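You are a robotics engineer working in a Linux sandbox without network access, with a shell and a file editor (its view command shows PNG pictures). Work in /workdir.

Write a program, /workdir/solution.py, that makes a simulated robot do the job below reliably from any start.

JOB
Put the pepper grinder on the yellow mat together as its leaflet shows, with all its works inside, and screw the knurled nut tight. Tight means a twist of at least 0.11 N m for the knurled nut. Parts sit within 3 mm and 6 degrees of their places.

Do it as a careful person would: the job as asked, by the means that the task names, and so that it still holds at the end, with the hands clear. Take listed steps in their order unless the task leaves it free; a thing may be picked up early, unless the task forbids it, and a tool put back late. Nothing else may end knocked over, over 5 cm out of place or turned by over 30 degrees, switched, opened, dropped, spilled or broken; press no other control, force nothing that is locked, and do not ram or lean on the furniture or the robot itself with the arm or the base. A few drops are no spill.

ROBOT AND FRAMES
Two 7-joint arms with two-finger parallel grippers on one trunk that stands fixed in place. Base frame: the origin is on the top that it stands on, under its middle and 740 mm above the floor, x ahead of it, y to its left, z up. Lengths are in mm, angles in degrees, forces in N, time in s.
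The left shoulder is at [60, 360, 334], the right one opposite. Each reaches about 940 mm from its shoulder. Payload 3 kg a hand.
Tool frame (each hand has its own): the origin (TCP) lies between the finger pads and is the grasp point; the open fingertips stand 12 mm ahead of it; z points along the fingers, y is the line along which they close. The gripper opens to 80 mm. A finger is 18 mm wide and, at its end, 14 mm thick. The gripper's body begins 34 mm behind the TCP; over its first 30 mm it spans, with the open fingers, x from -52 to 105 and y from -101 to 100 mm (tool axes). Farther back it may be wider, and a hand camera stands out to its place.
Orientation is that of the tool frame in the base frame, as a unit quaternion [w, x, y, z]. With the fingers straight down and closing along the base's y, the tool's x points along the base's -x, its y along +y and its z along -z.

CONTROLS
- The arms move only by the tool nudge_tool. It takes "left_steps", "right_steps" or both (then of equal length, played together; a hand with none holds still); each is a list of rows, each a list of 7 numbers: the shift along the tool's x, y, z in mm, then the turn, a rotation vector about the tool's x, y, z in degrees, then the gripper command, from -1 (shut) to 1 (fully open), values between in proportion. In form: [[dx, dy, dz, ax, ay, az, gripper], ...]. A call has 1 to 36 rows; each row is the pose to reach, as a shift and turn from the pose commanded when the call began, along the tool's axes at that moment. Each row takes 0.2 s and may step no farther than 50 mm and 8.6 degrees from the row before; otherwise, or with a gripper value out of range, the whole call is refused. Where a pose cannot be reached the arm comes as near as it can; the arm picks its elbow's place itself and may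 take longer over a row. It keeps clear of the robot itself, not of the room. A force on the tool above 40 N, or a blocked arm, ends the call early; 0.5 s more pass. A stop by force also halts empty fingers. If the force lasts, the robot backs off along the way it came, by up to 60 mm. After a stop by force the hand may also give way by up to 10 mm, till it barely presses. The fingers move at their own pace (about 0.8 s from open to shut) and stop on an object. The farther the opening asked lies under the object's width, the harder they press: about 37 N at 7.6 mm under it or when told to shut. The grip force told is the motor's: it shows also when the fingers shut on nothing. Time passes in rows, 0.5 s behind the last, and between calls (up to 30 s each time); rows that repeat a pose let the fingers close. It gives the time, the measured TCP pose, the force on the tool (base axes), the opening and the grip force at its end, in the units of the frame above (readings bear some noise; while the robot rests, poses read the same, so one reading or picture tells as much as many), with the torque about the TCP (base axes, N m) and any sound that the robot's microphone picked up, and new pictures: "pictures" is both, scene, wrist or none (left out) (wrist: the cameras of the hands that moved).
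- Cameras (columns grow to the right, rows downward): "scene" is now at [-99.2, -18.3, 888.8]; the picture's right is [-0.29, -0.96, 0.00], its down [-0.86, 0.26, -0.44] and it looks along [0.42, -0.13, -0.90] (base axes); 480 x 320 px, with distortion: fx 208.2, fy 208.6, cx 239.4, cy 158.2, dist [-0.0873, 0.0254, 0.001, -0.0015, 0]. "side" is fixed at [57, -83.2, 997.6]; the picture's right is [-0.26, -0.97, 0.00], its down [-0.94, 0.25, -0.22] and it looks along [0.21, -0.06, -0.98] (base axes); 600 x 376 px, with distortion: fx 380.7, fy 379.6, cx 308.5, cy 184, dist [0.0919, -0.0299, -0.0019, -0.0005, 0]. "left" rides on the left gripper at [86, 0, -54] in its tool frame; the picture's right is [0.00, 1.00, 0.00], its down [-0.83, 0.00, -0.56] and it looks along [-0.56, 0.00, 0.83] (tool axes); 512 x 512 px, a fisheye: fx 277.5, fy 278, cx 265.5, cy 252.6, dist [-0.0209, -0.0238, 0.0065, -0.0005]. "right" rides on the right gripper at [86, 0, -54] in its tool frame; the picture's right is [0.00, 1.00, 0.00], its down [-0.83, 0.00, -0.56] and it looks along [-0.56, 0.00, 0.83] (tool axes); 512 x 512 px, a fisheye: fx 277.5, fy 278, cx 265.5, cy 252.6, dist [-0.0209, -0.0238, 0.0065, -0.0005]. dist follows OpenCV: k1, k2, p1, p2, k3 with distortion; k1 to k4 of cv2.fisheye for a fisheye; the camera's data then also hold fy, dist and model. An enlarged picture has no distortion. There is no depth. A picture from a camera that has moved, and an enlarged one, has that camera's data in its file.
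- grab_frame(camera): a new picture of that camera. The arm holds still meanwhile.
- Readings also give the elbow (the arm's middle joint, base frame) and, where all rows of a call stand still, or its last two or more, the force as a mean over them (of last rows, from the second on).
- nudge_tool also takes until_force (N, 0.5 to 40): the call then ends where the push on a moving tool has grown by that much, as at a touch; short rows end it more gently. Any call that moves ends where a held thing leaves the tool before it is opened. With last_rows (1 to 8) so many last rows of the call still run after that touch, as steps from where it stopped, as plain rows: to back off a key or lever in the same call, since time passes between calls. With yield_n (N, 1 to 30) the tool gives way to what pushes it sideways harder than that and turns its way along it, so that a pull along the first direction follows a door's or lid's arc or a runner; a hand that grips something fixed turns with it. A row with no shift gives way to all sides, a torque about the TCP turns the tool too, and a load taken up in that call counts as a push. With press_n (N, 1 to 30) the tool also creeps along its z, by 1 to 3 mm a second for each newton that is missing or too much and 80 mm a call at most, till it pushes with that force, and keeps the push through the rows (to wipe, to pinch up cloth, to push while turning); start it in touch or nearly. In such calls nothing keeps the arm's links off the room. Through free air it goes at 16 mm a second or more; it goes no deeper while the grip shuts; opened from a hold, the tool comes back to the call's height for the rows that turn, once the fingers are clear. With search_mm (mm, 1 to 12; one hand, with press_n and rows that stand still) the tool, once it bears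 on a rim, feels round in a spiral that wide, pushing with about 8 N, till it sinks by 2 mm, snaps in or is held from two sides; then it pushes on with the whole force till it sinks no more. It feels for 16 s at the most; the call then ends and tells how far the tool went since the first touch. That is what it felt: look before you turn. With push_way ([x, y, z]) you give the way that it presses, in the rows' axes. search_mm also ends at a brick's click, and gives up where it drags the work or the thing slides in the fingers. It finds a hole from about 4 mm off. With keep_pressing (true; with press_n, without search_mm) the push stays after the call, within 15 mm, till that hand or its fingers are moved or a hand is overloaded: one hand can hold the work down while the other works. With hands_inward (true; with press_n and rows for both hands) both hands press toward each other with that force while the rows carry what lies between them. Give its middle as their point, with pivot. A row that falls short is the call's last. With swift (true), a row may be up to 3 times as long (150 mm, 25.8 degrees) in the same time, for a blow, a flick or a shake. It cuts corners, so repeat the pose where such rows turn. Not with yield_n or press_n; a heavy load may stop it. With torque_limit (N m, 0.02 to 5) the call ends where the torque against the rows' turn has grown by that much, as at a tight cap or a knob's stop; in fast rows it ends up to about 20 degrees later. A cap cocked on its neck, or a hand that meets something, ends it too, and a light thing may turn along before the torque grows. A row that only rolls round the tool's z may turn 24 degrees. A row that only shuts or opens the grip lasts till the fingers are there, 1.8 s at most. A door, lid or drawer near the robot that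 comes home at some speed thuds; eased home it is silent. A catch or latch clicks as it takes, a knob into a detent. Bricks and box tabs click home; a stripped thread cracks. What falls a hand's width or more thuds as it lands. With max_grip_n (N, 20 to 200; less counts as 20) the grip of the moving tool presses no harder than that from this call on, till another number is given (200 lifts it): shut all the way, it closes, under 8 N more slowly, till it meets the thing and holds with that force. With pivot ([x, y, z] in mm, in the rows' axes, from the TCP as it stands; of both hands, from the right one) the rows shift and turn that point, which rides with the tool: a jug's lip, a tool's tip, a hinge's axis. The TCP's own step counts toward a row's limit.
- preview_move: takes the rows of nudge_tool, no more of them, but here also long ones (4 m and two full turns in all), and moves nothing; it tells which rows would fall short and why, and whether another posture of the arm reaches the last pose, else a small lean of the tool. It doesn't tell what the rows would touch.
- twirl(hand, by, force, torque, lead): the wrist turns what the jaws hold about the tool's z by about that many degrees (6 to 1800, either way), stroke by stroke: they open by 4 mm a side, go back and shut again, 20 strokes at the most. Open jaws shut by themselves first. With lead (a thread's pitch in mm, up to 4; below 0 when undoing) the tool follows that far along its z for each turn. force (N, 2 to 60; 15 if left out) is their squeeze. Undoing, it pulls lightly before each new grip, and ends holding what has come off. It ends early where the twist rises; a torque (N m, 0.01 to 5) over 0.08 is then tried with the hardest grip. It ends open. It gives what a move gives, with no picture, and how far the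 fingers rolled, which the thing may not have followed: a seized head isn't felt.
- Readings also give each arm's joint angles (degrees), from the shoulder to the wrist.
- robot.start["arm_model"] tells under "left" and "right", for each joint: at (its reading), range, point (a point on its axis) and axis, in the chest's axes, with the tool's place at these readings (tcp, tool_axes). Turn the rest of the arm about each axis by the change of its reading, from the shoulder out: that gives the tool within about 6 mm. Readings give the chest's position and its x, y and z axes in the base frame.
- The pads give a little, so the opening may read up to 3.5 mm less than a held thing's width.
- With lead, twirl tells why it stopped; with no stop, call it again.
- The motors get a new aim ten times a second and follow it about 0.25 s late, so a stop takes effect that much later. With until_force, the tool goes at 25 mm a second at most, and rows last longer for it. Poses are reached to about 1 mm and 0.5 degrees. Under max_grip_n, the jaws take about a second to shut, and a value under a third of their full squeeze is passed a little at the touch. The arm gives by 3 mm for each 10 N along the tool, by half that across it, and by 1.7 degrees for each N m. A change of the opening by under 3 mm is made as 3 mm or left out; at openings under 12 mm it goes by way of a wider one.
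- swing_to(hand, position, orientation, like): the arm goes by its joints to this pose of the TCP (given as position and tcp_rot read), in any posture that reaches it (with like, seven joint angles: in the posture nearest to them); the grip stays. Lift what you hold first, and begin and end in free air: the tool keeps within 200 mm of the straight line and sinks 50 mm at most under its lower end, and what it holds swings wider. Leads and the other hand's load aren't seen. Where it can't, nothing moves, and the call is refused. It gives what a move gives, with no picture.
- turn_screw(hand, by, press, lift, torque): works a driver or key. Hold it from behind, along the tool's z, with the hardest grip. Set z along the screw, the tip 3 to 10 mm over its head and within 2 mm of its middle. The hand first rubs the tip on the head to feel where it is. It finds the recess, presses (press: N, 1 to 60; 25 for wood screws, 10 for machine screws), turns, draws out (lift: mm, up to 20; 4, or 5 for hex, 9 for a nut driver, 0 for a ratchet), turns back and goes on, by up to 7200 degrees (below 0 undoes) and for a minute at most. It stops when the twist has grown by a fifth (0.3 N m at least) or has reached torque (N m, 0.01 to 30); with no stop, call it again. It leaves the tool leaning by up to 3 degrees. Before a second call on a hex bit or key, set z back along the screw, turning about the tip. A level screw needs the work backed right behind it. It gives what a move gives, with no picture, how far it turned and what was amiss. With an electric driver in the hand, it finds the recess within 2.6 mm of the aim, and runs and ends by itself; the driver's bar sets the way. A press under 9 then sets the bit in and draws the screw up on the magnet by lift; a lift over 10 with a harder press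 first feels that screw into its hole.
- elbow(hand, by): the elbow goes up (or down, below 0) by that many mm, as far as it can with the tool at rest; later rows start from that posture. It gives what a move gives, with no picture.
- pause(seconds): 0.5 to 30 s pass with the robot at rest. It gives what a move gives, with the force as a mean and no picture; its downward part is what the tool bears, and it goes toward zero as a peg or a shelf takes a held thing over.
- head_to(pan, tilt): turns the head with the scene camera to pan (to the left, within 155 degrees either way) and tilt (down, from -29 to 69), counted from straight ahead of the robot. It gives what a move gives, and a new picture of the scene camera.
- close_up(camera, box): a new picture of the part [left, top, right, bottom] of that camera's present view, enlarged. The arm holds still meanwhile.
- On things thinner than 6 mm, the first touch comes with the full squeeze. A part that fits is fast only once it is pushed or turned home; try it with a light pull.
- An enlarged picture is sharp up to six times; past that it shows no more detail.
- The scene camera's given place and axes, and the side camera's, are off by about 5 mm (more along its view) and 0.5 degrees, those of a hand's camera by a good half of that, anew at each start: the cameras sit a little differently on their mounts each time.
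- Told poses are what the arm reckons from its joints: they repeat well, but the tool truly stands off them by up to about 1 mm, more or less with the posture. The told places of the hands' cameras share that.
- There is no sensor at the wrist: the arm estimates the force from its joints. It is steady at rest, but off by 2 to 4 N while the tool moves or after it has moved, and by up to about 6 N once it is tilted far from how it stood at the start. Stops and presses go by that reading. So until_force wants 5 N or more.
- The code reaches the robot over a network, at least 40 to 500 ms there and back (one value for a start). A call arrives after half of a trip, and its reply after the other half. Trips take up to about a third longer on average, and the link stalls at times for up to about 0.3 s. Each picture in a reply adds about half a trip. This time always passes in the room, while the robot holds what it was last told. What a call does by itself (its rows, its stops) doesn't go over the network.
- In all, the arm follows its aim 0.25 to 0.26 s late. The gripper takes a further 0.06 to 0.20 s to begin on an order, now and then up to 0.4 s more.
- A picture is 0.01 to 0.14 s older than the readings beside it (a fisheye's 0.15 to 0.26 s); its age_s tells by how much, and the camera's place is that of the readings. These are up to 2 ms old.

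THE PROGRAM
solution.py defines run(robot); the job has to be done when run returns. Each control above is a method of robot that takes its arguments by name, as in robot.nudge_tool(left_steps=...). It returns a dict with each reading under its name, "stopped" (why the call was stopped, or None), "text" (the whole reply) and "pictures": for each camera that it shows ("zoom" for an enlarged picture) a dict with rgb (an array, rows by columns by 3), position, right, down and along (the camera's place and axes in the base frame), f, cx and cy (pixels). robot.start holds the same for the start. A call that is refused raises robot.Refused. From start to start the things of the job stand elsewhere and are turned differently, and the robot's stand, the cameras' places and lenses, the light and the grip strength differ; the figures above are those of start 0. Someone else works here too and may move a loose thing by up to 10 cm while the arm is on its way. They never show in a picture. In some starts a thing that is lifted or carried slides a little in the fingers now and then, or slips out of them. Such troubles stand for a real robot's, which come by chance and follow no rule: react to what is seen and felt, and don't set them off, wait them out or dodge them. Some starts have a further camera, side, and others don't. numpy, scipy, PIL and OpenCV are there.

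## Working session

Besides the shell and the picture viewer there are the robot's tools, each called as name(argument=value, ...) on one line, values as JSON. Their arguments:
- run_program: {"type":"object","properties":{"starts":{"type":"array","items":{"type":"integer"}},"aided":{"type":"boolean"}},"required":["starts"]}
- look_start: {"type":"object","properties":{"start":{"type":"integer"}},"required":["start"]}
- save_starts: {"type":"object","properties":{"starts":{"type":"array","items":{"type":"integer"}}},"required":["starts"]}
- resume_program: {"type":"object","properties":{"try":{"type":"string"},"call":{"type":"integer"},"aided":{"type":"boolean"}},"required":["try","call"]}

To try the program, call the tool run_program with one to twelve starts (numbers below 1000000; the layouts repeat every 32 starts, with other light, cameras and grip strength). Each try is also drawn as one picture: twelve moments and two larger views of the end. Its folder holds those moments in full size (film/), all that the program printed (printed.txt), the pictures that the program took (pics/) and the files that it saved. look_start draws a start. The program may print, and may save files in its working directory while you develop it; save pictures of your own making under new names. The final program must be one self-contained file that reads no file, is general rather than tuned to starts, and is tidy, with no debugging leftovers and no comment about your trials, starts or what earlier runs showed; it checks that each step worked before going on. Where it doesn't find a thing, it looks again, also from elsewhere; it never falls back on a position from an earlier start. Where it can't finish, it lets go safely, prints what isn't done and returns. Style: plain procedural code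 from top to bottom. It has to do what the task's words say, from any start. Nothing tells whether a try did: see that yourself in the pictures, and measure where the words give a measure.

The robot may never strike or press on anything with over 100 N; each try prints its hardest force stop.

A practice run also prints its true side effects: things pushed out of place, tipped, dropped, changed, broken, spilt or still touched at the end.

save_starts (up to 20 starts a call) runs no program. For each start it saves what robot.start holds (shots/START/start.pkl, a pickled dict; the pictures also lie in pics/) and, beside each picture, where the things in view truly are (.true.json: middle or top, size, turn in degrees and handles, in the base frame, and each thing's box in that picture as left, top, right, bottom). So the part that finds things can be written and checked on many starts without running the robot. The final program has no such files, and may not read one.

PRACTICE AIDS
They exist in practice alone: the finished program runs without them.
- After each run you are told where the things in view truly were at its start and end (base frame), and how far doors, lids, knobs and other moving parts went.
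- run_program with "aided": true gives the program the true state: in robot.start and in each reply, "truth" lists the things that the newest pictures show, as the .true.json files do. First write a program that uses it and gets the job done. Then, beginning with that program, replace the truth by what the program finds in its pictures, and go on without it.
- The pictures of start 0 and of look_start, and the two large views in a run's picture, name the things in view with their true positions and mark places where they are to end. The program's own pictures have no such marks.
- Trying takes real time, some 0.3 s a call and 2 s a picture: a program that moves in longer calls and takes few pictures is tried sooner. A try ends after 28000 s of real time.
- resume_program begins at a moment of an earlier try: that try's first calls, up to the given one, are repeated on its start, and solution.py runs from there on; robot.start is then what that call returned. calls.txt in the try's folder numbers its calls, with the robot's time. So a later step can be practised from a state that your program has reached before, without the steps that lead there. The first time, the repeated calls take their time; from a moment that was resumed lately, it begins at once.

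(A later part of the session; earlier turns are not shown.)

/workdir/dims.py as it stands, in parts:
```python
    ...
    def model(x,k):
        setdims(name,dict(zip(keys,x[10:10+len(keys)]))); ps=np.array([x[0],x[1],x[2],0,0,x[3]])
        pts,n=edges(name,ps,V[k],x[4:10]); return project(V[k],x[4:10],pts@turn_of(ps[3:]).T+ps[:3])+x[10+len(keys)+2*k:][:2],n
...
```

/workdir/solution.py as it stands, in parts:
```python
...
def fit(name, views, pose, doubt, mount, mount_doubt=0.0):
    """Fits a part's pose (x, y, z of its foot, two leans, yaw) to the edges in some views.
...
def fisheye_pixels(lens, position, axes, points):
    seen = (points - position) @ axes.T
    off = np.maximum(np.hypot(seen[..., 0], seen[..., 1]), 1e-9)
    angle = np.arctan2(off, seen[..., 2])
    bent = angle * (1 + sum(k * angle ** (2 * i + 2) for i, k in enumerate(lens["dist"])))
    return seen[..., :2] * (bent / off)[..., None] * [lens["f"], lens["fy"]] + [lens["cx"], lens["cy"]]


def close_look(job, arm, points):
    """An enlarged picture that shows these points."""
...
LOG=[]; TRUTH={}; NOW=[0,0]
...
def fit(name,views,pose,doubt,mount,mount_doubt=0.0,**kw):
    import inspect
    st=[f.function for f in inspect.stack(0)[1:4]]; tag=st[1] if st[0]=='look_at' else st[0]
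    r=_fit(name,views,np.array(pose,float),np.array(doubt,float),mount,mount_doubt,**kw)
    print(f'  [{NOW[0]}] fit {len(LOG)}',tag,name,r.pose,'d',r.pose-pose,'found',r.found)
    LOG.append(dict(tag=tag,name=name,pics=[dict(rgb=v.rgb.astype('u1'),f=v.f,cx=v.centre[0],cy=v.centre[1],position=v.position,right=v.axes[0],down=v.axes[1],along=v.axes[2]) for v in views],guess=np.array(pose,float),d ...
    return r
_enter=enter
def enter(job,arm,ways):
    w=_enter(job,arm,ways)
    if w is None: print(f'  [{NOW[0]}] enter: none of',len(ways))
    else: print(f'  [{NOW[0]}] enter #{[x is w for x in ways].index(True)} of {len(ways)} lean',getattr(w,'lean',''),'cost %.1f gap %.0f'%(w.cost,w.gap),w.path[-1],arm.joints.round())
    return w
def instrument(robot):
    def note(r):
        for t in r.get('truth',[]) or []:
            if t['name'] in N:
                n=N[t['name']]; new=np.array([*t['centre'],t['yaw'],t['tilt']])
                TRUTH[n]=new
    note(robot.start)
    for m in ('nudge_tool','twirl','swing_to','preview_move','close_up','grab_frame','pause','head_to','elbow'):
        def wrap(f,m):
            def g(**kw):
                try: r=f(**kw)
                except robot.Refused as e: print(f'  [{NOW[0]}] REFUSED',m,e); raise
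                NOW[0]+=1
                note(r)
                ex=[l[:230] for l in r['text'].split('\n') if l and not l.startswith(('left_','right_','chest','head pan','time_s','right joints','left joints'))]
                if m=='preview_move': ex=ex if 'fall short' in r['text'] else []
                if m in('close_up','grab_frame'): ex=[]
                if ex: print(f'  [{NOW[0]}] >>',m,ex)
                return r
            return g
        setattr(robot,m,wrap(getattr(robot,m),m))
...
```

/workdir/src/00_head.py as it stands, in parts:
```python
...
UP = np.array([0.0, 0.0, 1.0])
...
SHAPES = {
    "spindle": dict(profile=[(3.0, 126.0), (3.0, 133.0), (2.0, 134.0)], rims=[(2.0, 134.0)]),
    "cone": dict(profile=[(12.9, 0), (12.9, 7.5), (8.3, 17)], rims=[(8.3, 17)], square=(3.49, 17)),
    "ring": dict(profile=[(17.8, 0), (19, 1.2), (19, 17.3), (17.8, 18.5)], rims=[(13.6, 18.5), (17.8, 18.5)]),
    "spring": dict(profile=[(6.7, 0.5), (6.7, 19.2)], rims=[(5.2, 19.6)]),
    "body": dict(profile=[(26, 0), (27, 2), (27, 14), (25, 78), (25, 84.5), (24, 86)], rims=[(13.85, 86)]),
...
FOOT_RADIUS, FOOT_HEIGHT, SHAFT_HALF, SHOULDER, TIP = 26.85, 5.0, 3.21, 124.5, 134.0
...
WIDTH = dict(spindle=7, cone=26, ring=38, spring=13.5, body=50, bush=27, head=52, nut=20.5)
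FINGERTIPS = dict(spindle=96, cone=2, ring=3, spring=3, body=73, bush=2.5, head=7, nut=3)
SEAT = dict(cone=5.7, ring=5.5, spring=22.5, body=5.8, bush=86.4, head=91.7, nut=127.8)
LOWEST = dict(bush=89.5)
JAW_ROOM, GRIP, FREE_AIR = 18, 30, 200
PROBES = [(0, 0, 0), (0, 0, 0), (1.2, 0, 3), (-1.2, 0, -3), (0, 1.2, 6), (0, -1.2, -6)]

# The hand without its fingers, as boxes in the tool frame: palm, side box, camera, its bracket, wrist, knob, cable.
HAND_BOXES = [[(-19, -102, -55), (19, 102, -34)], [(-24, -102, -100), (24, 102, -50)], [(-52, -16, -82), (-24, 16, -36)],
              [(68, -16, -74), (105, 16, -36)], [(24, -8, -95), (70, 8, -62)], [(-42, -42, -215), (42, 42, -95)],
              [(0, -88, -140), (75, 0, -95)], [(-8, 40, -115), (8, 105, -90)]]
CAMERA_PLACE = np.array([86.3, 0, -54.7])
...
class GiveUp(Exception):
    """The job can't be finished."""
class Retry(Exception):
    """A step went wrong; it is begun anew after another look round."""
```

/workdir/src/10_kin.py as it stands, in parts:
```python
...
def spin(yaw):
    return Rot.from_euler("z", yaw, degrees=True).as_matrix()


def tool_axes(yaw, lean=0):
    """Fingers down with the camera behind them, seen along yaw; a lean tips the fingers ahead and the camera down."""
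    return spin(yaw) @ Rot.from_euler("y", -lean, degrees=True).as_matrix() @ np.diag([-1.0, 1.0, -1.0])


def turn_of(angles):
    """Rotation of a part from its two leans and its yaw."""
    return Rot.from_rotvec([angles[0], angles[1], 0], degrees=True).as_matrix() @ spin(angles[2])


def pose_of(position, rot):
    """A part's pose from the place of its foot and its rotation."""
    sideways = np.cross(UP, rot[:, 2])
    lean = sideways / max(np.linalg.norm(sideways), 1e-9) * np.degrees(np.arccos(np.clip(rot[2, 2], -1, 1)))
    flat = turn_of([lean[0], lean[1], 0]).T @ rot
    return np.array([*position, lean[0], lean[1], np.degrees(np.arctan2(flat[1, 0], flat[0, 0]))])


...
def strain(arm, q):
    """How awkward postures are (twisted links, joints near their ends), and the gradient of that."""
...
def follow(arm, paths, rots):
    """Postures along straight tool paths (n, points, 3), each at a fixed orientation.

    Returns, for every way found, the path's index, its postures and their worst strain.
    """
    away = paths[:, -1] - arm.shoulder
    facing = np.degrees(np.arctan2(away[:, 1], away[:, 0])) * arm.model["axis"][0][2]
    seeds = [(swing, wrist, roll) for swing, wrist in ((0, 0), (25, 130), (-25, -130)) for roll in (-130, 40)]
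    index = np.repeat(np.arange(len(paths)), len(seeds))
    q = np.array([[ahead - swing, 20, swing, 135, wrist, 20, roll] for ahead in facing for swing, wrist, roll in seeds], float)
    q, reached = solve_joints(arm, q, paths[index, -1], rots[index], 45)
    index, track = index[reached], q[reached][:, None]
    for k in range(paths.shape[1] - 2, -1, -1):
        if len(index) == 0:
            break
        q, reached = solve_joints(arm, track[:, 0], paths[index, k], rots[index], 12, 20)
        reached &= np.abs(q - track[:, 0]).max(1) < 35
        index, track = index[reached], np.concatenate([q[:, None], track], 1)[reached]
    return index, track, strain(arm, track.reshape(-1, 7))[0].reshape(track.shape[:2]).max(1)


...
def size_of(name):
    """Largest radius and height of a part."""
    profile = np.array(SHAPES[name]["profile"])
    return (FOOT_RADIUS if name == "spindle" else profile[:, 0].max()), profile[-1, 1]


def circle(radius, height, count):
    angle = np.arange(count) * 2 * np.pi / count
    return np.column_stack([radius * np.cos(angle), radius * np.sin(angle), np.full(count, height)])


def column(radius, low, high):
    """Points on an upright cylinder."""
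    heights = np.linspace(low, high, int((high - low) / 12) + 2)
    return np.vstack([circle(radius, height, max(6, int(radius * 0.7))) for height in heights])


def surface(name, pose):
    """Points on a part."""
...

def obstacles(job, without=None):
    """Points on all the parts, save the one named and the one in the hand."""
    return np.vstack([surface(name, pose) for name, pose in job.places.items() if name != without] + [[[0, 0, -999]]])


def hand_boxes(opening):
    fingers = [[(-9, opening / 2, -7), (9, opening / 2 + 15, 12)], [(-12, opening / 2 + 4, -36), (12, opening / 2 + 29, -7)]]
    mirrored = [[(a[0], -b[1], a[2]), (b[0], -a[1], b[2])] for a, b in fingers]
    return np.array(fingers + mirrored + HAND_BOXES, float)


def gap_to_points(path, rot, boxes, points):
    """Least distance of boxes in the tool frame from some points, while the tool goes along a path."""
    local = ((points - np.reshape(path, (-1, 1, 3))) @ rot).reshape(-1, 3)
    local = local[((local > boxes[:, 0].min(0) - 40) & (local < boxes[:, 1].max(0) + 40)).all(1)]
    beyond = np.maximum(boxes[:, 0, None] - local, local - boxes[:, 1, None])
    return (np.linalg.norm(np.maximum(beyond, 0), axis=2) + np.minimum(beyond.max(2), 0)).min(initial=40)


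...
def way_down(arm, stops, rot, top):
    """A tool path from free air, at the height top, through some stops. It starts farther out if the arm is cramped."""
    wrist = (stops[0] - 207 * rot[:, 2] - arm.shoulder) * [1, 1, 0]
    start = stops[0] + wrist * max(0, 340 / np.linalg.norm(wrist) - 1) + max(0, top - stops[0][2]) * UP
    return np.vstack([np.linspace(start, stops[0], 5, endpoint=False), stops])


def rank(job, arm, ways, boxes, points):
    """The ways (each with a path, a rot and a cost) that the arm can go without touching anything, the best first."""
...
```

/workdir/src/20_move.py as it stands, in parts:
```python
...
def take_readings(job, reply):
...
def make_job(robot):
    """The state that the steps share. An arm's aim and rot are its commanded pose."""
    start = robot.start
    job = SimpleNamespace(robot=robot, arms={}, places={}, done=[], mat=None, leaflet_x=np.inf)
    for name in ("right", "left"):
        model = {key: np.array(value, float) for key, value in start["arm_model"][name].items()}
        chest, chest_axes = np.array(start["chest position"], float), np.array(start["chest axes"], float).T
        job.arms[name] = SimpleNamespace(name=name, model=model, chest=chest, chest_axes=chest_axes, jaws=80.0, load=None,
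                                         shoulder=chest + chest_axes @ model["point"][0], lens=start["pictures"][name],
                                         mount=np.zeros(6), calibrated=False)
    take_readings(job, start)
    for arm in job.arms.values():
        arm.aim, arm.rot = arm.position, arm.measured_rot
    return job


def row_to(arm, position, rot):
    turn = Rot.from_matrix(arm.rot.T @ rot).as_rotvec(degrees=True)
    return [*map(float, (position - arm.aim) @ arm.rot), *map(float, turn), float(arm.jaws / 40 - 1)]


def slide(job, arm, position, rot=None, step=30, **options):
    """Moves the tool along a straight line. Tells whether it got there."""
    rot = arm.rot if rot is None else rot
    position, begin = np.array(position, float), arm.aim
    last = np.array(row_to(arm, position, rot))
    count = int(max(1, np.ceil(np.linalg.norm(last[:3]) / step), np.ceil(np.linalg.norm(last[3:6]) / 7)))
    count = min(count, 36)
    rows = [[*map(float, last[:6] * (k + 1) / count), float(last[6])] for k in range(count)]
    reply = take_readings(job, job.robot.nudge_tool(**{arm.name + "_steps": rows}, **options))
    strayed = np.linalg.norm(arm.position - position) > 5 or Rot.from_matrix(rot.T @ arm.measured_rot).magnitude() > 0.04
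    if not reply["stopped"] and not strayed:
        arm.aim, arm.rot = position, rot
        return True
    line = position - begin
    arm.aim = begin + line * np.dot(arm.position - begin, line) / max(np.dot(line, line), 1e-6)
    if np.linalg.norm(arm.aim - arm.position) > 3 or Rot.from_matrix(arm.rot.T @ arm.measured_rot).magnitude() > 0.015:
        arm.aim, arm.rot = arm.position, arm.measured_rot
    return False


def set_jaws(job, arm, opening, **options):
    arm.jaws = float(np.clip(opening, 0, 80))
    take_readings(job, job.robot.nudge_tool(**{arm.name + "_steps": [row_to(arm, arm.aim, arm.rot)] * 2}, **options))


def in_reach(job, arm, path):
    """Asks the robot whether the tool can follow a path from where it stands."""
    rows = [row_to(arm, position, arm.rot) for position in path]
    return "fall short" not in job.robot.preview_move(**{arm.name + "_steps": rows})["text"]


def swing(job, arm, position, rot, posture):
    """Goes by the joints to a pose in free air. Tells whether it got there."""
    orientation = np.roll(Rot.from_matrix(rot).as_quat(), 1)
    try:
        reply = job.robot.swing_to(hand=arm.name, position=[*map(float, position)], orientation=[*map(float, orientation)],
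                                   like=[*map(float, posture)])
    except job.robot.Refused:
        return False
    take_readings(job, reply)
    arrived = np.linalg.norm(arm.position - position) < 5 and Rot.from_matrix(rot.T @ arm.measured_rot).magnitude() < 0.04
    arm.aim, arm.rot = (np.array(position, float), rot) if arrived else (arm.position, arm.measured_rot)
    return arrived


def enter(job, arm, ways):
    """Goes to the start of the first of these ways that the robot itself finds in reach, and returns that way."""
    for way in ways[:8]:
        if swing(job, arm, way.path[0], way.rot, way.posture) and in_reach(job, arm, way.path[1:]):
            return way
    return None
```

```bash
cd /workdir; mkdir -p old; cp -r src old/src_a; python3 - <<'EOF'
import re
p='src/20_move.py'; s=open(p).read()
s=s.replace('''mount=np.zeros(6), calibrated=False)''','''mount=np.zeros(6), way=None)''')
s=s.replace('''job = SimpleNamespace(robot=robot, arms={}, places={}, done=[], mat=None, leaflet_x=np.inf)''',
'''job = SimpleNamespace(robot=robot, arms={}, places={}, clutter=[], done=[], mat=None, leaflet_x=np.inf)''')
old=s[s.index('def slide('):s.index('def set_jaws(')]
new='''def mind_load(arm, reply):
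    if arm.load is not None and (arm.opening < arm.load.width - 4 or "left the tool" in str(reply["stopped"])):
        name, arm.load = arm.load.name, None
        raise Retry(f"the {name} slipped out of the fingers")


def play(job, arm, rows, position, rot, **options):
    """Plays rows that end at this pose. Tells whether the tool got there, give or take the arm's yield."""
    begin = arm.aim
    reply = take_readings(job, job.robot.nudge_tool(**{arm.name + "_steps": rows}, **options))
    near = np.linalg.norm(arm.position - position) < 5 + 0.4 * np.linalg.norm(arm.force)
    arrived = near and not reply["stopped"] and Rot.from_matrix(rot.T @ arm.measured_rot).magnitude() < 0.05
    if arrived:
        arm.aim, arm.rot = position, rot
    else:
        line = position - begin
        arm.aim = begin + line * np.dot(arm.position - begin, line) / max(np.dot(line, line), 1e-6)
        if np.linalg.norm(arm.aim - arm.position) > 3 or Rot.from_matrix(arm.rot.T @ arm.measured_rot).magnitude() > 0.015:
            arm.aim, arm.rot = arm.position, arm.measured_rot
    mind_load(arm, reply)
    return arrived


def slide(job, arm, position, rot=None, step=30, **options):
    """Moves the tool along a straight line. Tells whether it got there."""
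    position, rot = np.array(position, float), arm.rot if rot is None else rot
    last = np.array(row_to(arm, position, rot))
    count = int(np.clip(np.ceil(max(np.linalg.norm(last[:3]) / step, np.linalg.norm(last[3:6]) / 7)), 1, 36))
    rows = [[*map(float, last[:6] * (k + 1) / count), float(last[6])] for k in range(count)]
    return play(job, arm, rows, position, rot, **options)


def wind(job, arm, centre, by, sink=0.0, step=8):
    """Turns the hand clockwise about the upright line through centre, and sinks it on the way."""
    rows = []
    for share in np.linspace(0, 1, int(np.ceil(abs(by) / step)) + 1)[1:]:
        position = centre + spin(-by * share) @ (arm.aim - centre) - sink * share * UP
        rows.append(row_to(arm, position, arm.rot))
        rows[-1][3:6] = map(float, -by * share * arm.rot[2])
    return play(job, arm, rows, position, spin(-by) @ arm.rot)


'''
s=s.replace(old,new)
s=s.replace('''    take_readings(job, job.robot.nudge_tool(**{arm.name + "_steps": [row_to(arm, arm.aim, arm.rot)] * 2}, **options))
''','''    play(job, arm, [row_to(arm, arm.aim, arm.rot)] * 2, arm.aim, arm.rot, **options)
''')
s=s.replace('''if arrived else (arm.position, arm.measured_rot)
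    return arrived
''','''if arrived else (arm.position, arm.measured_rot)
    mind_load(arm, reply)
    return arrived
''')
old=s[s.index('def enter('):]
new='''def enter(job, arm, ways):
    """Goes to the start of the first of these ways that the robot itself finds in reach. Tells whether there was one."""
    leave(job, arm)
    for way in ways[:8]:
        if swing(job, arm, way.path[0], way.rot, way.posture) and in_reach(job, arm, way.path[1:]):
            arm.way = way
            return True
    return False


def leave(job, arm):
    """Goes straight up and then back to the start of the way that the arm is on."""
    if arm.way is not None:
        if arm.aim[2] < arm.way.path[5][2] - 1:
            slide(job, arm, [*arm.aim[:2], arm.way.path[5][2]], step=15)
        slide(job, arm, arm.way.path[0])
        arm.way = None


def go_to(job, arm, poses):
    """Goes to the easiest of these poses in free air. Tells whether one was in reach."""
    leave(job, arm)
    index, tracks, strains = follow(arm, np.array([[place] for place, _ in poses], float), np.array([rot for _, rot in poses]))
    return any(swing(job, arm, *poses[index[k]], tracks[k, 0]) for k in np.argsort(strains)[:6])


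'''
s=s.replace(old,new)
open(p,'w').write(s)
p='src/10_kin.py'; s=open(p).read()
old=s[s.index('def obstacles('):s.index('def hand_boxes(')]
new='''def obstacles(job, without=()):
    """Points on the things that stand about, save the parts named."""
    parts = [surface(name, pose) for name, pose in job.places.items() if name not in without]
    return np.vstack(parts + job.clutter + [[[0, 0, -999]]])


'''
s=s.replace(old,new)
s=s.replace('''    index, track = index[reached], q[reached][:, None]
    for k in range(paths.shape[1] - 2, -1, -1):
        if len(index) == 0:
            break
''','''    index, track = index[reached], q[reached][:, None]
    for k in range(paths.shape[1] - 2, -1, -1):
        if len(index) == 0:
            break
''')
s=s.replace("strain(arm, track.reshape(-1, 7))[0].reshape(track.shape[:2]).max(1)","strain(arm, track.reshape(-1, 7))[0].reshape(track.shape[:2]).max(1, initial=0)")
open(p,'w').write(s)
EOF
cat > src/50_hand.py <<'EOF'
# ---------------------------------------------------------------- taking and setting down

def look_at(job, arm, name, pose, doubt):
    """Fits a part to one new picture of it."""
    return fit(name, [close_look(job, arm, surface(name, pose))], pose, doubt, arm.mount)


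def load_pose(arm):
    return pose_of(arm.position + arm.rot @ arm.load.foot, arm.rot @ arm.load.rot)


def hold(arm, name, pose):
    """Notes how a part sits in the hand."""
    arm.load = SimpleNamespace(name=name, width=arm.opening, foot=(pose[:3] - arm.position) @ arm.rot,
                               rot=arm.rot.T @ turn_of(pose[3:]))


def loaded_boxes(arm):
    points = surface(arm.load.name, pose_of(arm.load.foot, arm.load.rot))
    return np.vstack([hand_boxes(WIDTH[arm.load.name] + JAW_ROOM), [[points.min(0), points.max(0)]]])


def check_load(job, arm):
    """Sees how the part sits in the hand now."""
    hold(arm, arm.load.name, look_at(job, arm, arm.load.name, load_pose(arm), [1.5, 1.5, 2, 2, 2, 4]).pose)


def grip_place(name, pose, rot):
    """Where the TCP goes to grip a part."""
    return pose[:3] + (FINGERTIPS[name] + 12 / -rot[2, 2]) * UP


def grips(job, arm, name, leans):
    """Ways down to a part on the table, the best first."""
    pose = job.places[name]
    yaws = pose[5] + np.arange(0, 360, 90 if name == "spindle" else 15)
    ways = []
    for lean in leans:
        for yaw in yaws:
            rot = tool_axes(yaw, lean)
            place = grip_place(name, pose, rot)
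            path = way_down(arm, np.linspace(place + 70 * UP, place, 5), rot, FREE_AIR + place[2])
            ways.append(SimpleNamespace(path=path, rot=rot, lean=lean, cost=abs(lean) / 12))
    return rank(job, arm, ways, hand_boxes(WIDTH[name] + JAW_ROOM), obstacles(job, [name]))


def take(job, arm, name, ways):
    """Grips a part on the table and lifts it into free air. Tells whether one of the ways was in reach."""
    if not enter(job, arm, ways):
        return False
    arm.jaws = WIDTH[name] + JAW_ROOM
    slide(job, arm, arm.way.path[5], until_force=12)
    seen = look_at(job, arm, name, job.places[name], [2, 2, 0.5, 0.01, 0.01, 3])
    if seen.found[0] < 0.35:
        raise Retry(f"the {name} is not where it was")
    job.places[name] = seen.pose
    place = grip_place(name, seen.pose, arm.rot)
    slide(job, arm, place + 45 * UP)
    if not slide(job, arm, place, step=5, until_force=8):
        raise Retry(f"the fingers met something on the way to the {name}")
    set_jaws(job, arm, 0, max_grip_n=GRIP)
    if abs(arm.opening - WIDTH[name] + 1) > 3.5:
        set_jaws(job, arm, WIDTH[name] + JAW_ROOM)
        raise Retry(f"the fingers didn't shut on the {name}")
    pose = job.places.pop(name)
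    pose[:3] += arm.rot[:, 1] * np.dot(arm.position - pose[:3], arm.rot[:, 1])
    hold(arm, name, pose)
    leave(job, arm)
    check_load(job, arm)
    return True


def upright(arm):
    """The tool's orientation that is nearest to its present one and has the load upright."""
    pose = load_pose(arm)
    return turn_of([pose[3], pose[4], 0]).T @ arm.rot


def handiness(job, arm, spots):
    """How good places on the table are to work at: over 0 well on the mat, in easy reach and clear of the leaflet."""
    inside = np.array([cv2.pointPolygonTest(job.mat, tuple(map(float, spot[:2])), True) for spot in spots])
    reach = np.linalg.norm(spots[:, :2] - arm.shoulder[:2], axis=1)
    return np.min([inside - 28, reach - 280, 680 - reach, job.leaflet_x - 40 - spots[:, 0]], axis=0)


def free_spots(job, arm):
    """Roomy places on the mat, the best first."""
    low, high = job.mat.min(0), job.mat.max(0)
    spots = np.array([[x, y, 0.3] for x in np.arange(low[0], high[0], 20) for y in np.arange(low[1], high[1], 20)])
    points = obstacles(job)[::3]
    room = (np.linalg.norm(spots[:, None, :2] - points[:, :2], axis=2) + 25 * (points[:, 2] < 40)).min(1)
    merit = np.minimum(room, 130) + np.minimum(handiness(job, arm, spots), 50)
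    return [spots[k] for k in np.argsort(-merit) if room[k] > 60 and handiness(job, arm, spots[k:k + 1])[0] > 0]


def set_down(job, arm):
    """Stands the part in the hand on a free spot of the mat."""
    name = arm.load.name
    for spot in free_spots(job, arm)[:20:2]:
        ways = []
        for turn in range(0, 360, 15):
            rot = spin(turn) @ upright(arm)
            place = spot - rot @ arm.load.foot
            path = way_down(arm, np.linspace(place + 70 * UP, place, 5), rot, FREE_AIR + place[2])
            ways.append(SimpleNamespace(path=path, rot=rot, cost=0.0))
        if enter(job, arm, rank(job, arm, ways, loaded_boxes(arm), obstacles(job))):
            break
    else:
        raise GiveUp(f"there is no room to set the {name} down")
    slide(job, arm, arm.way.path[5], until_force=12)
    check_load(job, arm)
    slide(job, arm, spot + 8 * UP - upright(arm) @ arm.load.foot, upright(arm), step=10, until_force=8)
    slide(job, arm, spot - 2 * UP - arm.rot @ arm.load.foot, step=2, until_force=6)
    job.places[name] = np.array([*load_pose(arm)[:2], spot[2], 0, 0, load_pose(arm)[5]])
    let_go(job, arm)
    leave(job, arm)


def let_go(job, arm):
    name, arm.load = arm.load.name, None
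    set_jaws(job, arm, WIDTH[name] + JAW_ROOM)


def bring_to_hand(job, arm, name):
    """Moves a part to a free and handy spot; if it is hemmed in, moves its nearest tall neighbour instead."""
    tall = [other for other in ("body", "head", "spindle") if other != name and other not in job.done[1:]
            and (other != "spindle" or len(job.done) < 2)]
    tall.sort(key=lambda other: np.linalg.norm(job.places[other][:2] - job.places[name][:2]))
    for mover in [name] + tall:
        if take(job, arm, mover, grips(job, arm, mover, (0, -12, 12, -25, 25, -40))):
            return set_down(job, arm)
    raise GiveUp(f"the {name} is out of reach")


# ---------------------------------------------------------------- putting the parts on the spindle

def spindle_tip(job):
    pose = job.places["spindle"]
    return pose[:3] + turn_of(pose[3:])[:, 2] * TIP


def seated_pose(job, name):
    spindle = job.places["spindle"]
    return np.array([*spindle[:2], spindle[2] + SEAT[name], 0, 0, spindle[5]])


def move_grinder(job, pose):
    """Notes a new place of the spindle, and of all that is on it."""
    job.places["spindle"] = pose
    job.places.update({name: seated_pose(job, name) for name in job.done[1:]})


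def look_at_spindle(job, arm, stops):
    """Measures the spindle's tip anew, from these places of the hand."""
    spindle, views = job.places["spindle"] * [1, 1, 0, 0, 0, 1] + [0, 0, 0.3, 0, 0, 0], []
    for stop in stops:
        slide(job, arm, stop, until_force=12)
        views.append(close_look(job, arm, column(9, 112, 136) + spindle[:3]))
    seen = fit("spindle", views, spindle, [1.5, 1.5, 0.7, 0.1, 0.1, 2], arm.mount)
    if seen.found.min() < 0.3:
        raise Retry("the spindle is not where it was")
    move_grinder(job, seen.pose)


def over_grinder(job, arm, lowest):
    """Brings the empty hand upright over the grinder, on a way that leads down to this height."""
    spindle, ways = job.places["spindle"], []
    for yaw in spindle[5] + np.arange(0, 360, 90):
        rot = tool_axes(yaw)
        stops = [spindle[:3] + 165 * UP + 20 * rot[:, 0], spindle[:3] + 165 * UP, spindle[:3] + lowest * UP]
        ways.append(SimpleNamespace(path=way_down(arm, stops, rot, FREE_AIR + 15), rot=rot, cost=0.0))
    if not enter(job, arm, rank(job, arm, ways, hand_boxes(80), obstacles(job, list(SHAPES)))):
        raise GiveUp("the grinder is out of reach")
    arm.jaws = 80


def is_seated(job, arm, name, slack=3.0):
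    """Looks whether a part sits in its place on the spindle."""
    over_grinder(job, arm, 160)
    look_at_spindle(job, arm, arm.way.path[5:6])
    pose = seated_pose(job, name)
    seen = look_at(job, arm, name, pose, [0.5, 0.5, 3, 1.5, 1.5, 3])
    return seen.found[0] > 0.3 and abs(seen.pose[2] - pose[2]) < slack


def press_bush(job, arm):
    """Presses the guide bush home with the fingertips on either side of the shaft."""
    home = SEAT["bush"] + size_of("bush")[1] + 12
    over_grinder(job, arm, home)
    look_at_spindle(job, arm, arm.way.path[5:7])
    foot = job.places["spindle"][:3]
    set_jaws(job, arm, 14)
    slide(job, arm, foot + (home + 10) * UP, step=4, until_force=10)
    for force in (24, 32):
        slide(job, arm, foot + (home - 14) * UP, step=1.5, until_force=force)
        print('DBG press', arm.position[2] - foot[2] - home, arm.force)
        seated = arm.position[2] - foot[2] < home + 1.2
        slide(job, arm, foot + (home + 6) * UP, step=4)
        if seated:
            return
    raise GiveUp("the guide bush doesn't go home")


def ways_on(job, arm):
    """Ways that carry the load past two places for a look at the spindle, over it, and down as far as the hand can go."""
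    name, spindle, tip = arm.load.name, job.places["spindle"], spindle_tip(job)
    keyed = "square" in SHAPES[name]
    turns = spindle[5] - load_pose(arm)[5] + np.arange(0, 360, 90) if keyed else np.arange(0, 360, 20)
    lowest, rot = spindle[:3] + max(SEAT[name], LOWEST.get(name, 0)) * UP, upright(arm)
    shaft = column(3, 100, TIP) + spindle[:3]
    while gap_to_points(lowest - rot @ arm.load.foot, rot, np.array(HAND_BOXES, float), shaft) < 2.5:
        lowest = lowest + UP
    ways = []
    for turn in turns:
        rot = spin(turn) @ upright(arm)
        over, camera = tip + 15 * UP - rot @ arm.load.foot, rot @ CAMERA_PLACE * [1, 1, 0]
        aside = over - camera * max(1 - 20 / np.linalg.norm(camera), (size_of(name)[0] + 18) / np.linalg.norm(camera))
        stops = [aside - 18 * rot[:, 1], aside + 18 * rot[:, 1], *np.linspace(over, lowest - rot @ arm.load.foot, 4)]
        ways.append(SimpleNamespace(path=way_down(arm, stops, rot, FREE_AIR + over[2] - TIP - 15), rot=rot, cost=0.0,
                                    depth=tip[2] - lowest[2]))
    ways = rank(job, arm, ways, loaded_boxes(arm), obstacles(job, job.done))
    return [way for way in ways if name != "nut" or room_to_wind(arm, way.posture) > 200]


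def line_up(job, arm):
    """Brings the load over the spindle's tip, both newly measured. Returns the TCP's place for the load on the tip."""
    look_at_spindle(job, arm, arm.way.path[5:7])
    check_load(job, arm)
    rot = upright(arm)
    if "square" in SHAPES[arm.load.name]:
        rot = spin((job.places["spindle"][5] - load_pose(arm)[5] + 45) % 90 - 45) @ rot
    slide(job, arm, spindle_tip(job) + 12 * UP - rot @ arm.load.foot, rot, until_force=8)
    return spindle_tip(job) - rot @ arm.load.foot


def thread(job, arm):
    """Threads the load on the spindle, lowers it as far as the hand can go, and lets it slide home."""
    for dx, dy, twist in PROBES:
        aim = line_up(job, arm) + [dx, dy, 0]
        slide(job, arm, aim + 4 * UP, spin(twist) @ arm.rot, until_force=8)
        slide(job, arm, aim - arm.way.depth * UP, step=2.5, until_force=7)
        print('DBG insert', (dx, dy, twist), 'depth', aim[2] - arm.position[2], 'of', arm.way.depth, arm.force)
        if aim[2] - arm.position[2] > arm.way.depth - 2.5:
            return let_go(job, arm)
        slide(job, arm, [*arm.aim[:2], aim[2] + 15], step=5)
    raise GiveUp(f"the {arm.load.name} doesn't go on")


def carry_to_spindle(job, arm, name):
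    """Takes a part in a grip that will do at the spindle, and goes to the start of a way there."""
    for _ in range(4):
        if arm.load is None and not take(job, arm, name, grips(job, arm, name, (0,) if name == "nut" else (0, -12, -25, -40))):
            bring_to_hand(job, arm, name)
        elif enter(job, arm, ways_on(job, arm)):
            return
        else:
            set_down(job, arm)
    raise GiveUp(f"the {name} can't be brought to the spindle")


EOF
cat > src/60_nut.py <<'EOF'
# ---------------------------------------------------------------- screwing the nut down

def room_to_wind(arm, joints):
    """How far the wrist can still roll clockwise in a posture."""
    low, high = arm.model["range"][6]
    return (high - joints[6] if arm.model["axis"][6] @ arm.model["tool_axes"][2] > 0 else joints[6] - low) - 14


def start_nut(job, arm):
    """Sets the nut in the hand on the spindle's tip and gives it its first turn."""
    aim = line_up(job, arm)
    slide(job, arm, aim + 3 * UP, until_force=8)
    slide(job, arm, aim - 6 * UP, step=1.5, until_force=6)
    print('DBG nut depth', aim[2] - arm.position[2], arm.force)
    slide(job, arm, arm.aim - 1.5 * UP, step=1)
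    by = min(room_to_wind(arm, arm.joints), STROKE)
    wind(job, arm, arm.aim + arm.rot @ arm.load.foot, by, by / 360 * PITCH)
    slide(job, arm, [*arm.aim[:2], arm.position[2]])
    job.places["nut"] = load_pose(arm)
    let_go(job, arm)


def look_at_nut(job, arm):
    """Rolls the open hand back for a new stroke and sees where the nut is."""
    slide(job, arm, job.places["nut"][:3] + 15.5 * UP, turn_of(pose_of(arm.aim, -arm.rot)[3:] * [1, 1, 0]).T @ arm.rot)
    if room_to_wind(arm, arm.joints) < STROKE - 5:
        wind(job, arm, arm.aim, room_to_wind(arm, arm.joints) - STROKE)
    seen = look_at(job, arm, "nut", job.places["nut"] * [1, 1, 1, 0, 0, 0], [1.2, 1.2, 1, 0.1, 0.1, 1])
    if seen.found[0] < 0.3:
        raise Retry("the nut is not on the spindle")
    job.places["spindle"][:2] = seen.pose[:2]
    move_grinder(job, job.places["spindle"])
    job.places["nut"] = seen.pose
    return seen.pose[2] - job.places["spindle"][2]


def twist_felt(job, arm):
    """Winds a whole stroke in short steps; returns the mean twist, from the torque reading and from the wrist's lag."""
    twists = []
    for _ in range(STROKE // 20):
        wind(job, arm, arm.aim, 20, step=5)
        lag = Rot.from_matrix(arm.measured_rot @ arm.rot.T).as_rotvec(degrees=True)[2]
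        twists.append((arm.torque[2] + lag / 1.7) / 2)
    print('DBG twist', np.mean(twists), np.array(twists), arm.force)
    return np.mean(twists[3:])


def grip_nut(job, arm, sink):
    """Grips the nut and bears down on it, so that the mat keeps the grinder from turning along."""
    slide(job, arm, job.places["nut"][:3] + 15.5 * UP)
    set_jaws(job, arm, 0, max_grip_n=60)
    if abs(arm.opening - WIDTH["nut"]) > 3.5:
        set_jaws(job, arm, WIDTH["nut"] + JAW_ROOM)
        raise Retry("the fingers didn't shut on the nut")
    slide(job, arm, arm.aim - sink * UP, step=1.5)


def release_nut(job, arm):
    slide(job, arm, [*arm.aim[:2], arm.position[2] + 0.5], step=3)
    set_jaws(job, arm, WIDTH["nut"] + JAW_ROOM)


def screw_nut(job, arm):
    """Runs the nut down stroke by stroke, then tightens it against the grinder's grip on the mat."""
    for _ in range(10):
        if look_at_nut(job, arm) < SEAT["nut"] + 0.6:
            break
        grip_nut(job, arm, 3.5)
        wind(job, arm, arm.aim, STROKE, STROKE / 360 * PITCH)
        release_nut(job, arm)
    look_at_nut(job, arm)
    idle = twist_felt(job, arm)
    for sink in (12, 12, 12, 14, 16, 16):
        look_at_nut(job, arm)
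        grip_nut(job, arm, sink)
        twist = twist_felt(job, arm) - idle
        release_nut(job, arm)
        if twist > TIGHT and look_at_nut(job, arm) < SEAT["nut"] + 2.5:
            return
    raise GiveUp("the knurled nut doesn't get tight")


EOF
cat > src/40_find.py <<'EOF'
# ---------------------------------------------------------------- finding the mat

def picture_pixels(picture, points):
    """Where points appear in a whole picture of any camera."""
    position, axes = np.array(picture["position"]), np.array([picture["right"], picture["down"], picture["along"]])
    if picture["model"] == "fisheye":
        return fisheye_pixels(picture, position, axes, points)
    seen = (points - position) @ axes.T
    lens = np.array([[picture["f"], 0, picture["cx"]], [0, picture["fy"], picture["cy"]], [0, 0, 1]])
    pixels = cv2.projectPoints(seen.reshape(-1, 3), np.zeros(3), np.zeros(3), lens, np.array(picture["dist"]))[0]
    return np.where(np.hypot(seen[..., :1], seen[..., 1:2]) < 1.7 * seen[..., 2:], pixels.reshape(*points.shape[:-1], 2), -9)


def mat_outline(pictures):
    """The corners of the largest yellow patch on the table, or None."""
    ground = np.stack(np.meshgrid(np.arange(0, 760, 4.0), np.arange(-860, 860, 4.0), [0.0]), -1)[:, :, 0]
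    yellow = np.zeros(ground.shape[:2], np.uint8)
    for picture in pictures:
        plan = cv2.remap(picture["rgb"], picture_pixels(picture, ground).astype(np.float32), None, cv2.INTER_LINEAR)
        yellow |= cv2.inRange(cv2.cvtColor(cv2.blur(plan, (3, 3)), cv2.COLOR_RGB2HSV), (12, 120, 35), (36, 255, 255))
    count, labels, stats, _ = cv2.connectedComponentsWithStats(cv2.morphologyEx(yellow, cv2.MORPH_OPEN, np.ones((5, 5))))
    if count < 2 or stats[1:, cv2.CC_STAT_AREA].max() < 1500:
        return None
    patch = ground[labels == 1 + stats[1:, cv2.CC_STAT_AREA].argmax(), :2]
    return cv2.boxPoints(cv2.minAreaRect(patch.astype(np.float32)))


def find_mat(job):
    job.mat = mat_outline([job.robot.start["pictures"]["scene"]])
    for pan in (-40, 0, 40, -70, 70):
        if job.mat is None:
            job.mat = mat_outline([job.robot.head_to(pan=pan, tilt=60)["pictures"]["scene"]])
    if job.mat is None:
        raise GiveUp("there is no yellow mat to be seen")


def choose_arm(job):
    """Parks the arm that is farther from the mat and returns the other."""
    arm, idle = sorted(job.arms.values(), key=lambda arm: abs(arm.shoulder[1] - job.mat[:, 1].mean()))
    slide(job, idle, [*idle.aim[:2], 420], until_force=15)
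    go_to(job, idle, [([350, idle.shoulder[1], 420], tool_axes(0))])
    slide(job, arm, [*arm.aim[:2], 380], until_force=15)
    return arm


def calibrate(job, arm):
    """Measures the spindle from three sides, and with it how the hand's camera sits on its mount."""
    spindle, views = job.places["spindle"], []
    for yaw in (-60, 40, 140):
        ways = []
        for turn in (0, -20, 20, -40, 40):
            rot = tool_axes(yaw + turn)
            place = spindle[:3] + 185 * UP - 62 * rot[:, 0]
            ways.append(SimpleNamespace(path=way_down(arm, [place], rot, FREE_AIR + 30), rot=rot, cost=abs(turn) / 20))
        if enter(job, arm, rank(job, arm, ways, hand_boxes(80), obstacles(job))):
            slide(job, arm, arm.way.path[5], until_force=12)
            views.append(close_look(job, arm, np.vstack([circle(36, 0, 8), circle(16, TIP, 8)]) + spindle[:3]))
    if len(views) < 2:
        raise GiveUp("the spindle is out of reach")
    seen = fit("spindle", views, spindle, [2, 2, 0.01, 0.01, 0.01, 3], arm.mount, np.array([3, 3, 3, 0.4, 0.4, 0.4]))
    seen = fit("spindle", views, seen.pose, [1, 1, 0.01, 0.01, 0.01, 3], seen.mount, np.array([1, 1, 1, 0.3, 0.3, 0.3]))
    if seen.found.min() < 0.5:
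        raise Retry("the spindle is not where it was")
    arm.mount, job.places["spindle"] = seen.mount, seen.pose
    print('DBG mount', arm.mount)


EOF
cat > src/80_main.py <<'EOF'
# ---------------------------------------------------------------- the job

def ready_spindle(job, arm):
    """Has the spindle stand where it can be worked on, and the camera measured."""
    if arm.load is not None:
        set_down(job, arm)
    for _ in range(3):
        if handiness(job, arm, job.places["spindle"][None])[0] > 0:
            return calibrate(job, arm)
        bring_to_hand(job, arm, "spindle")
    raise GiveUp("the spindle can't be brought to the mat")


def fit_part(job, arm, name):
    carry_to_spindle(job, arm, name)
    if name == "nut":
        start_nut(job, arm)
        return screw_nut(job, arm)
    thread(job, arm)
    if name == "bush":
        press_bush(job, arm)
    if not is_seated(job, arm, name):
        raise Retry(f"the {name} is not in its place")


def work(job, arm):
    look_round(job, arm)
    for name in SHAPES:
        for _ in range(6):
            try:
                if name == "spindle":
                    ready_spindle(job, arm)
                else:
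                    fit_part(job, arm, name)
                break
            except Retry as trouble:
                print(f"Looking round again: {trouble}.")
                look_round(job, arm)
        else:
            raise GiveUp(f"the {name} keeps going astray")
        job.done.append(name)
        move_grinder(job, job.places["spindle"])


def run(robot):
    job = make_job(robot)
    try:
        find_mat(job)
        arm = choose_arm(job)
        work(job, arm)
        leave(job, arm)
        print("The pepper grinder is put together and its nut is tight.")
    except GiveUp as reason:
        print(f"Not finished: {reason}. Not fitted: {', '.join(name for name in SHAPES if name not in job.done)}.")
EOF
python3 - <<'EOF'
p='/workdir/src/00_head.py'; s=open(p).read()
s=s.replace('JAW_ROOM, GRIP, FREE_AIR = 18, 30, 200\n','JAW_ROOM, GRIP, FREE_AIR = 18, 30, 200\nPITCH, STROKE, TIGHT = 1.0, 280, 0.16\n')
open(p,'w').write(s)
p='/workdir/src/85_dbg.txt'; s=open(p).read()
old=s[s.index('_enter=enter'):s.index('def instrument')]
new='''_enter=enter
def enter(job,arm,ways):
    ok=_enter(job,arm,ways); w=arm.way
    if not ok: print(f'  [{NOW[0]}] enter: none of',len(ways))
    else: print(f'  [{NOW[0]}] enter #{[x is w for x in ways].index(True)} of {len(ways)} lean',getattr(w,'lean',''),'cost %.1f gap %.0f'%(w.cost,w.gap),w.path[-1],arm.joints.round())
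    return ok
_make_job=make_job; JOB=[]
def make_job(robot):
    JOB.append(_make_job(robot)); return JOB[0]
_run=run
def run(robot):
    instrument(robot)
    try: _run(robot)
    finally: pickle.dump(LOG,open('log.pkl','wb')); print('calls',NOW[0],'cpu',time.process_time())
'''
s=s.replace(old,new)
s=s.replace('''                TRUTH[n]=new
''','''                if n in TRUTH and JOB:
                    old=TRUTH[n]; held=any(a.load is not None and a.load.name==n for a in JOB[0].arms.values())
                    if not held and (np.linalg.norm(new[:2]-old[:2])>4 or abs(new[4]-old[4])>3) and not WASHELD.get(n): print(f'  [{NOW[0]}] !! truth moved',n,old,'->',new)
                    WASHELD[n]=held
                TRUTH[n]=new; RAW[n]=t
''').replace('LOG=[];','LOG=[]; WASHELD={}; RAW={};')
s=s.replace("'found',r.found)","'found',r.found,'T',TRUTH.get(name))")
open(p,'w').write(s)
EOF
cat > src/86_stub.txt <<'EOF'
SURV=[]
def look_round(job,arm):
    if arm.load is None: arm.jaws=80.0
    for side in (-1,1):
        mid=job.mat.mean(0)
        go_to(job,arm,[([340,mid[1]+side*65,400],tool_axes(-90*side))])
        if arm.load is None: set_jaws(job,arm,80)
        fish=job.robot.grab_frame(camera=arm.name)['pictures'][arm.name]
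        if side==-1 and not SURV:
            print('mat rough',job.mat.round().tolist()); m=mat_outline([fish])
            if m is not None: job.mat=m
            print('mat',job.mat.round().tolist()); job.leaflet_x=job.mat[:,0].max()+15
        tiles=[]
        for x0,x1 in ((60,300),(290,530)):
            for y0,y1 in ((-260,5),(-5,260)):
                tiles.append(close_look(job,arm,np.array([[x,job.mat[:,1].mean()+y,0] for x in (x0,x1) for y in (y0,y1)],float)))
        SURV.append(dict(fish=fish,tiles=[dict(rgb=v.rgb.astype('u1'),f=v.f,cx=v.centre[0],cy=v.centre[1],position=v.position,right=v.axes[0],down=v.axes[1],along=v.axes[2]) for v in tiles],truth=dict(RAW),mat=job.mat,mount=arm.mount,done=list(job.done),position=arm.position,rot=arm.rot))
        pickle.dump(SURV,open('survey.pkl','wb'))
    print('survey truth',{k:v.tolist() for k,v in TRUTH.items()})
    for n,t in TRUTH.items():
        if n in job.done[1:] or (arm.load is not None and arm.load.name==n): continue
        if t[4]>10 or t[2]>size_of(n)[1]/2+3 or t[2]<0: raise GiveUp(f'stub: {n} lies {RAW[n]}')
        job.places[n]=np.array([*t[:2],0.3,0,0,t[3]])
    move_grinder(job,job.places['spindle'])
EOF
cat > mk.sh <<'EOF'
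#!/bin/bash
cat src/[0-8]*.py src/85_dbg.txt "$@" > solution.py; python3 -m pyflakes solution.py 2>/dev/null | head; python3 -c "import ast;ast.parse(open('solution.py').read())"
EOF
chmod +x mk.sh; ./mk.sh src/86_stub.txt; python3 - <<'EOF'
import pickle
st=pickle.load(open('/workdir/shots/3/start.pkl','rb'))
for k,p in st['pictures'].items(): print(k,{a:b for a,b in p.items() if a!='rgb'})
EOF
```

```text
scene {'position': array([-103.7,  -15.8,  884.8]), 'right': array([-0.2693, -0.963 ,  0.    ]), 'down': array([-0.8917,  0.2494, -0.3778]), 'along': array([ 0.3638, -0.1018, -0.9259]), 'f': 223.7, 'cx': 239.4, 'cy': 158.2, 'fy': 224.2, 'dist': array([-0.0873,  0.0254,  0.001 , -0.0015,  0.    ]), 'model': 'radial', 'age_s': 0.112}
right {'position': array([ 243.6, -494.9,  402.8]), 'right': array([-0.001 ,  1.    , -0.0017]), 'down': array([0.8276, 0.0018, 0.5613]), 'along': array([ 0.5613, -0.0009, -0.8276]), 'f': 277.5, 'cx': 265.5, 'cy': 252.6, 'fy': 278.0, 'dist': array([-0.0209, -0.0238,  0.0065, -0.0005]), 'model': 'fisheye', 'age_s': 0.191}
left {'position': array([490.1, -86. , 359.5]), 'right': array([-8.0e-04,  1.0e+00, -1.4e-03]), 'down': array([0.8274, 0.0015, 0.5617]), 'along': array([ 5.617e-01, -8.000e-04, -8.274e-01]), 'f': 277.5, 'cx': 265.5, 'cy': 252.6, 'fy': 278.0, 'dist': array([-0.0209, -0.0238,  0.0065, -0.0005]), 'model': 'fisheye', 'age_s': 0.19}
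side {'position': array([  70.2, -264.9, 1041.5]), 'right': array([ 0.5708, -0.8211,  0.    ]), 'down': array([-0.8002, -0.5564, -0.2238]), 'along': array([ 0.1838,  0.1278, -0.9746]), 'f': 440.7, 'cx': 308.5, 'cy': 184.0, 'fy': 439.4, 'dist': array([ 0.0919, -0.0299, -0.0019, -0.0005,  0.    ]), 'model': 'radial', 'age_s': 0.127}
```

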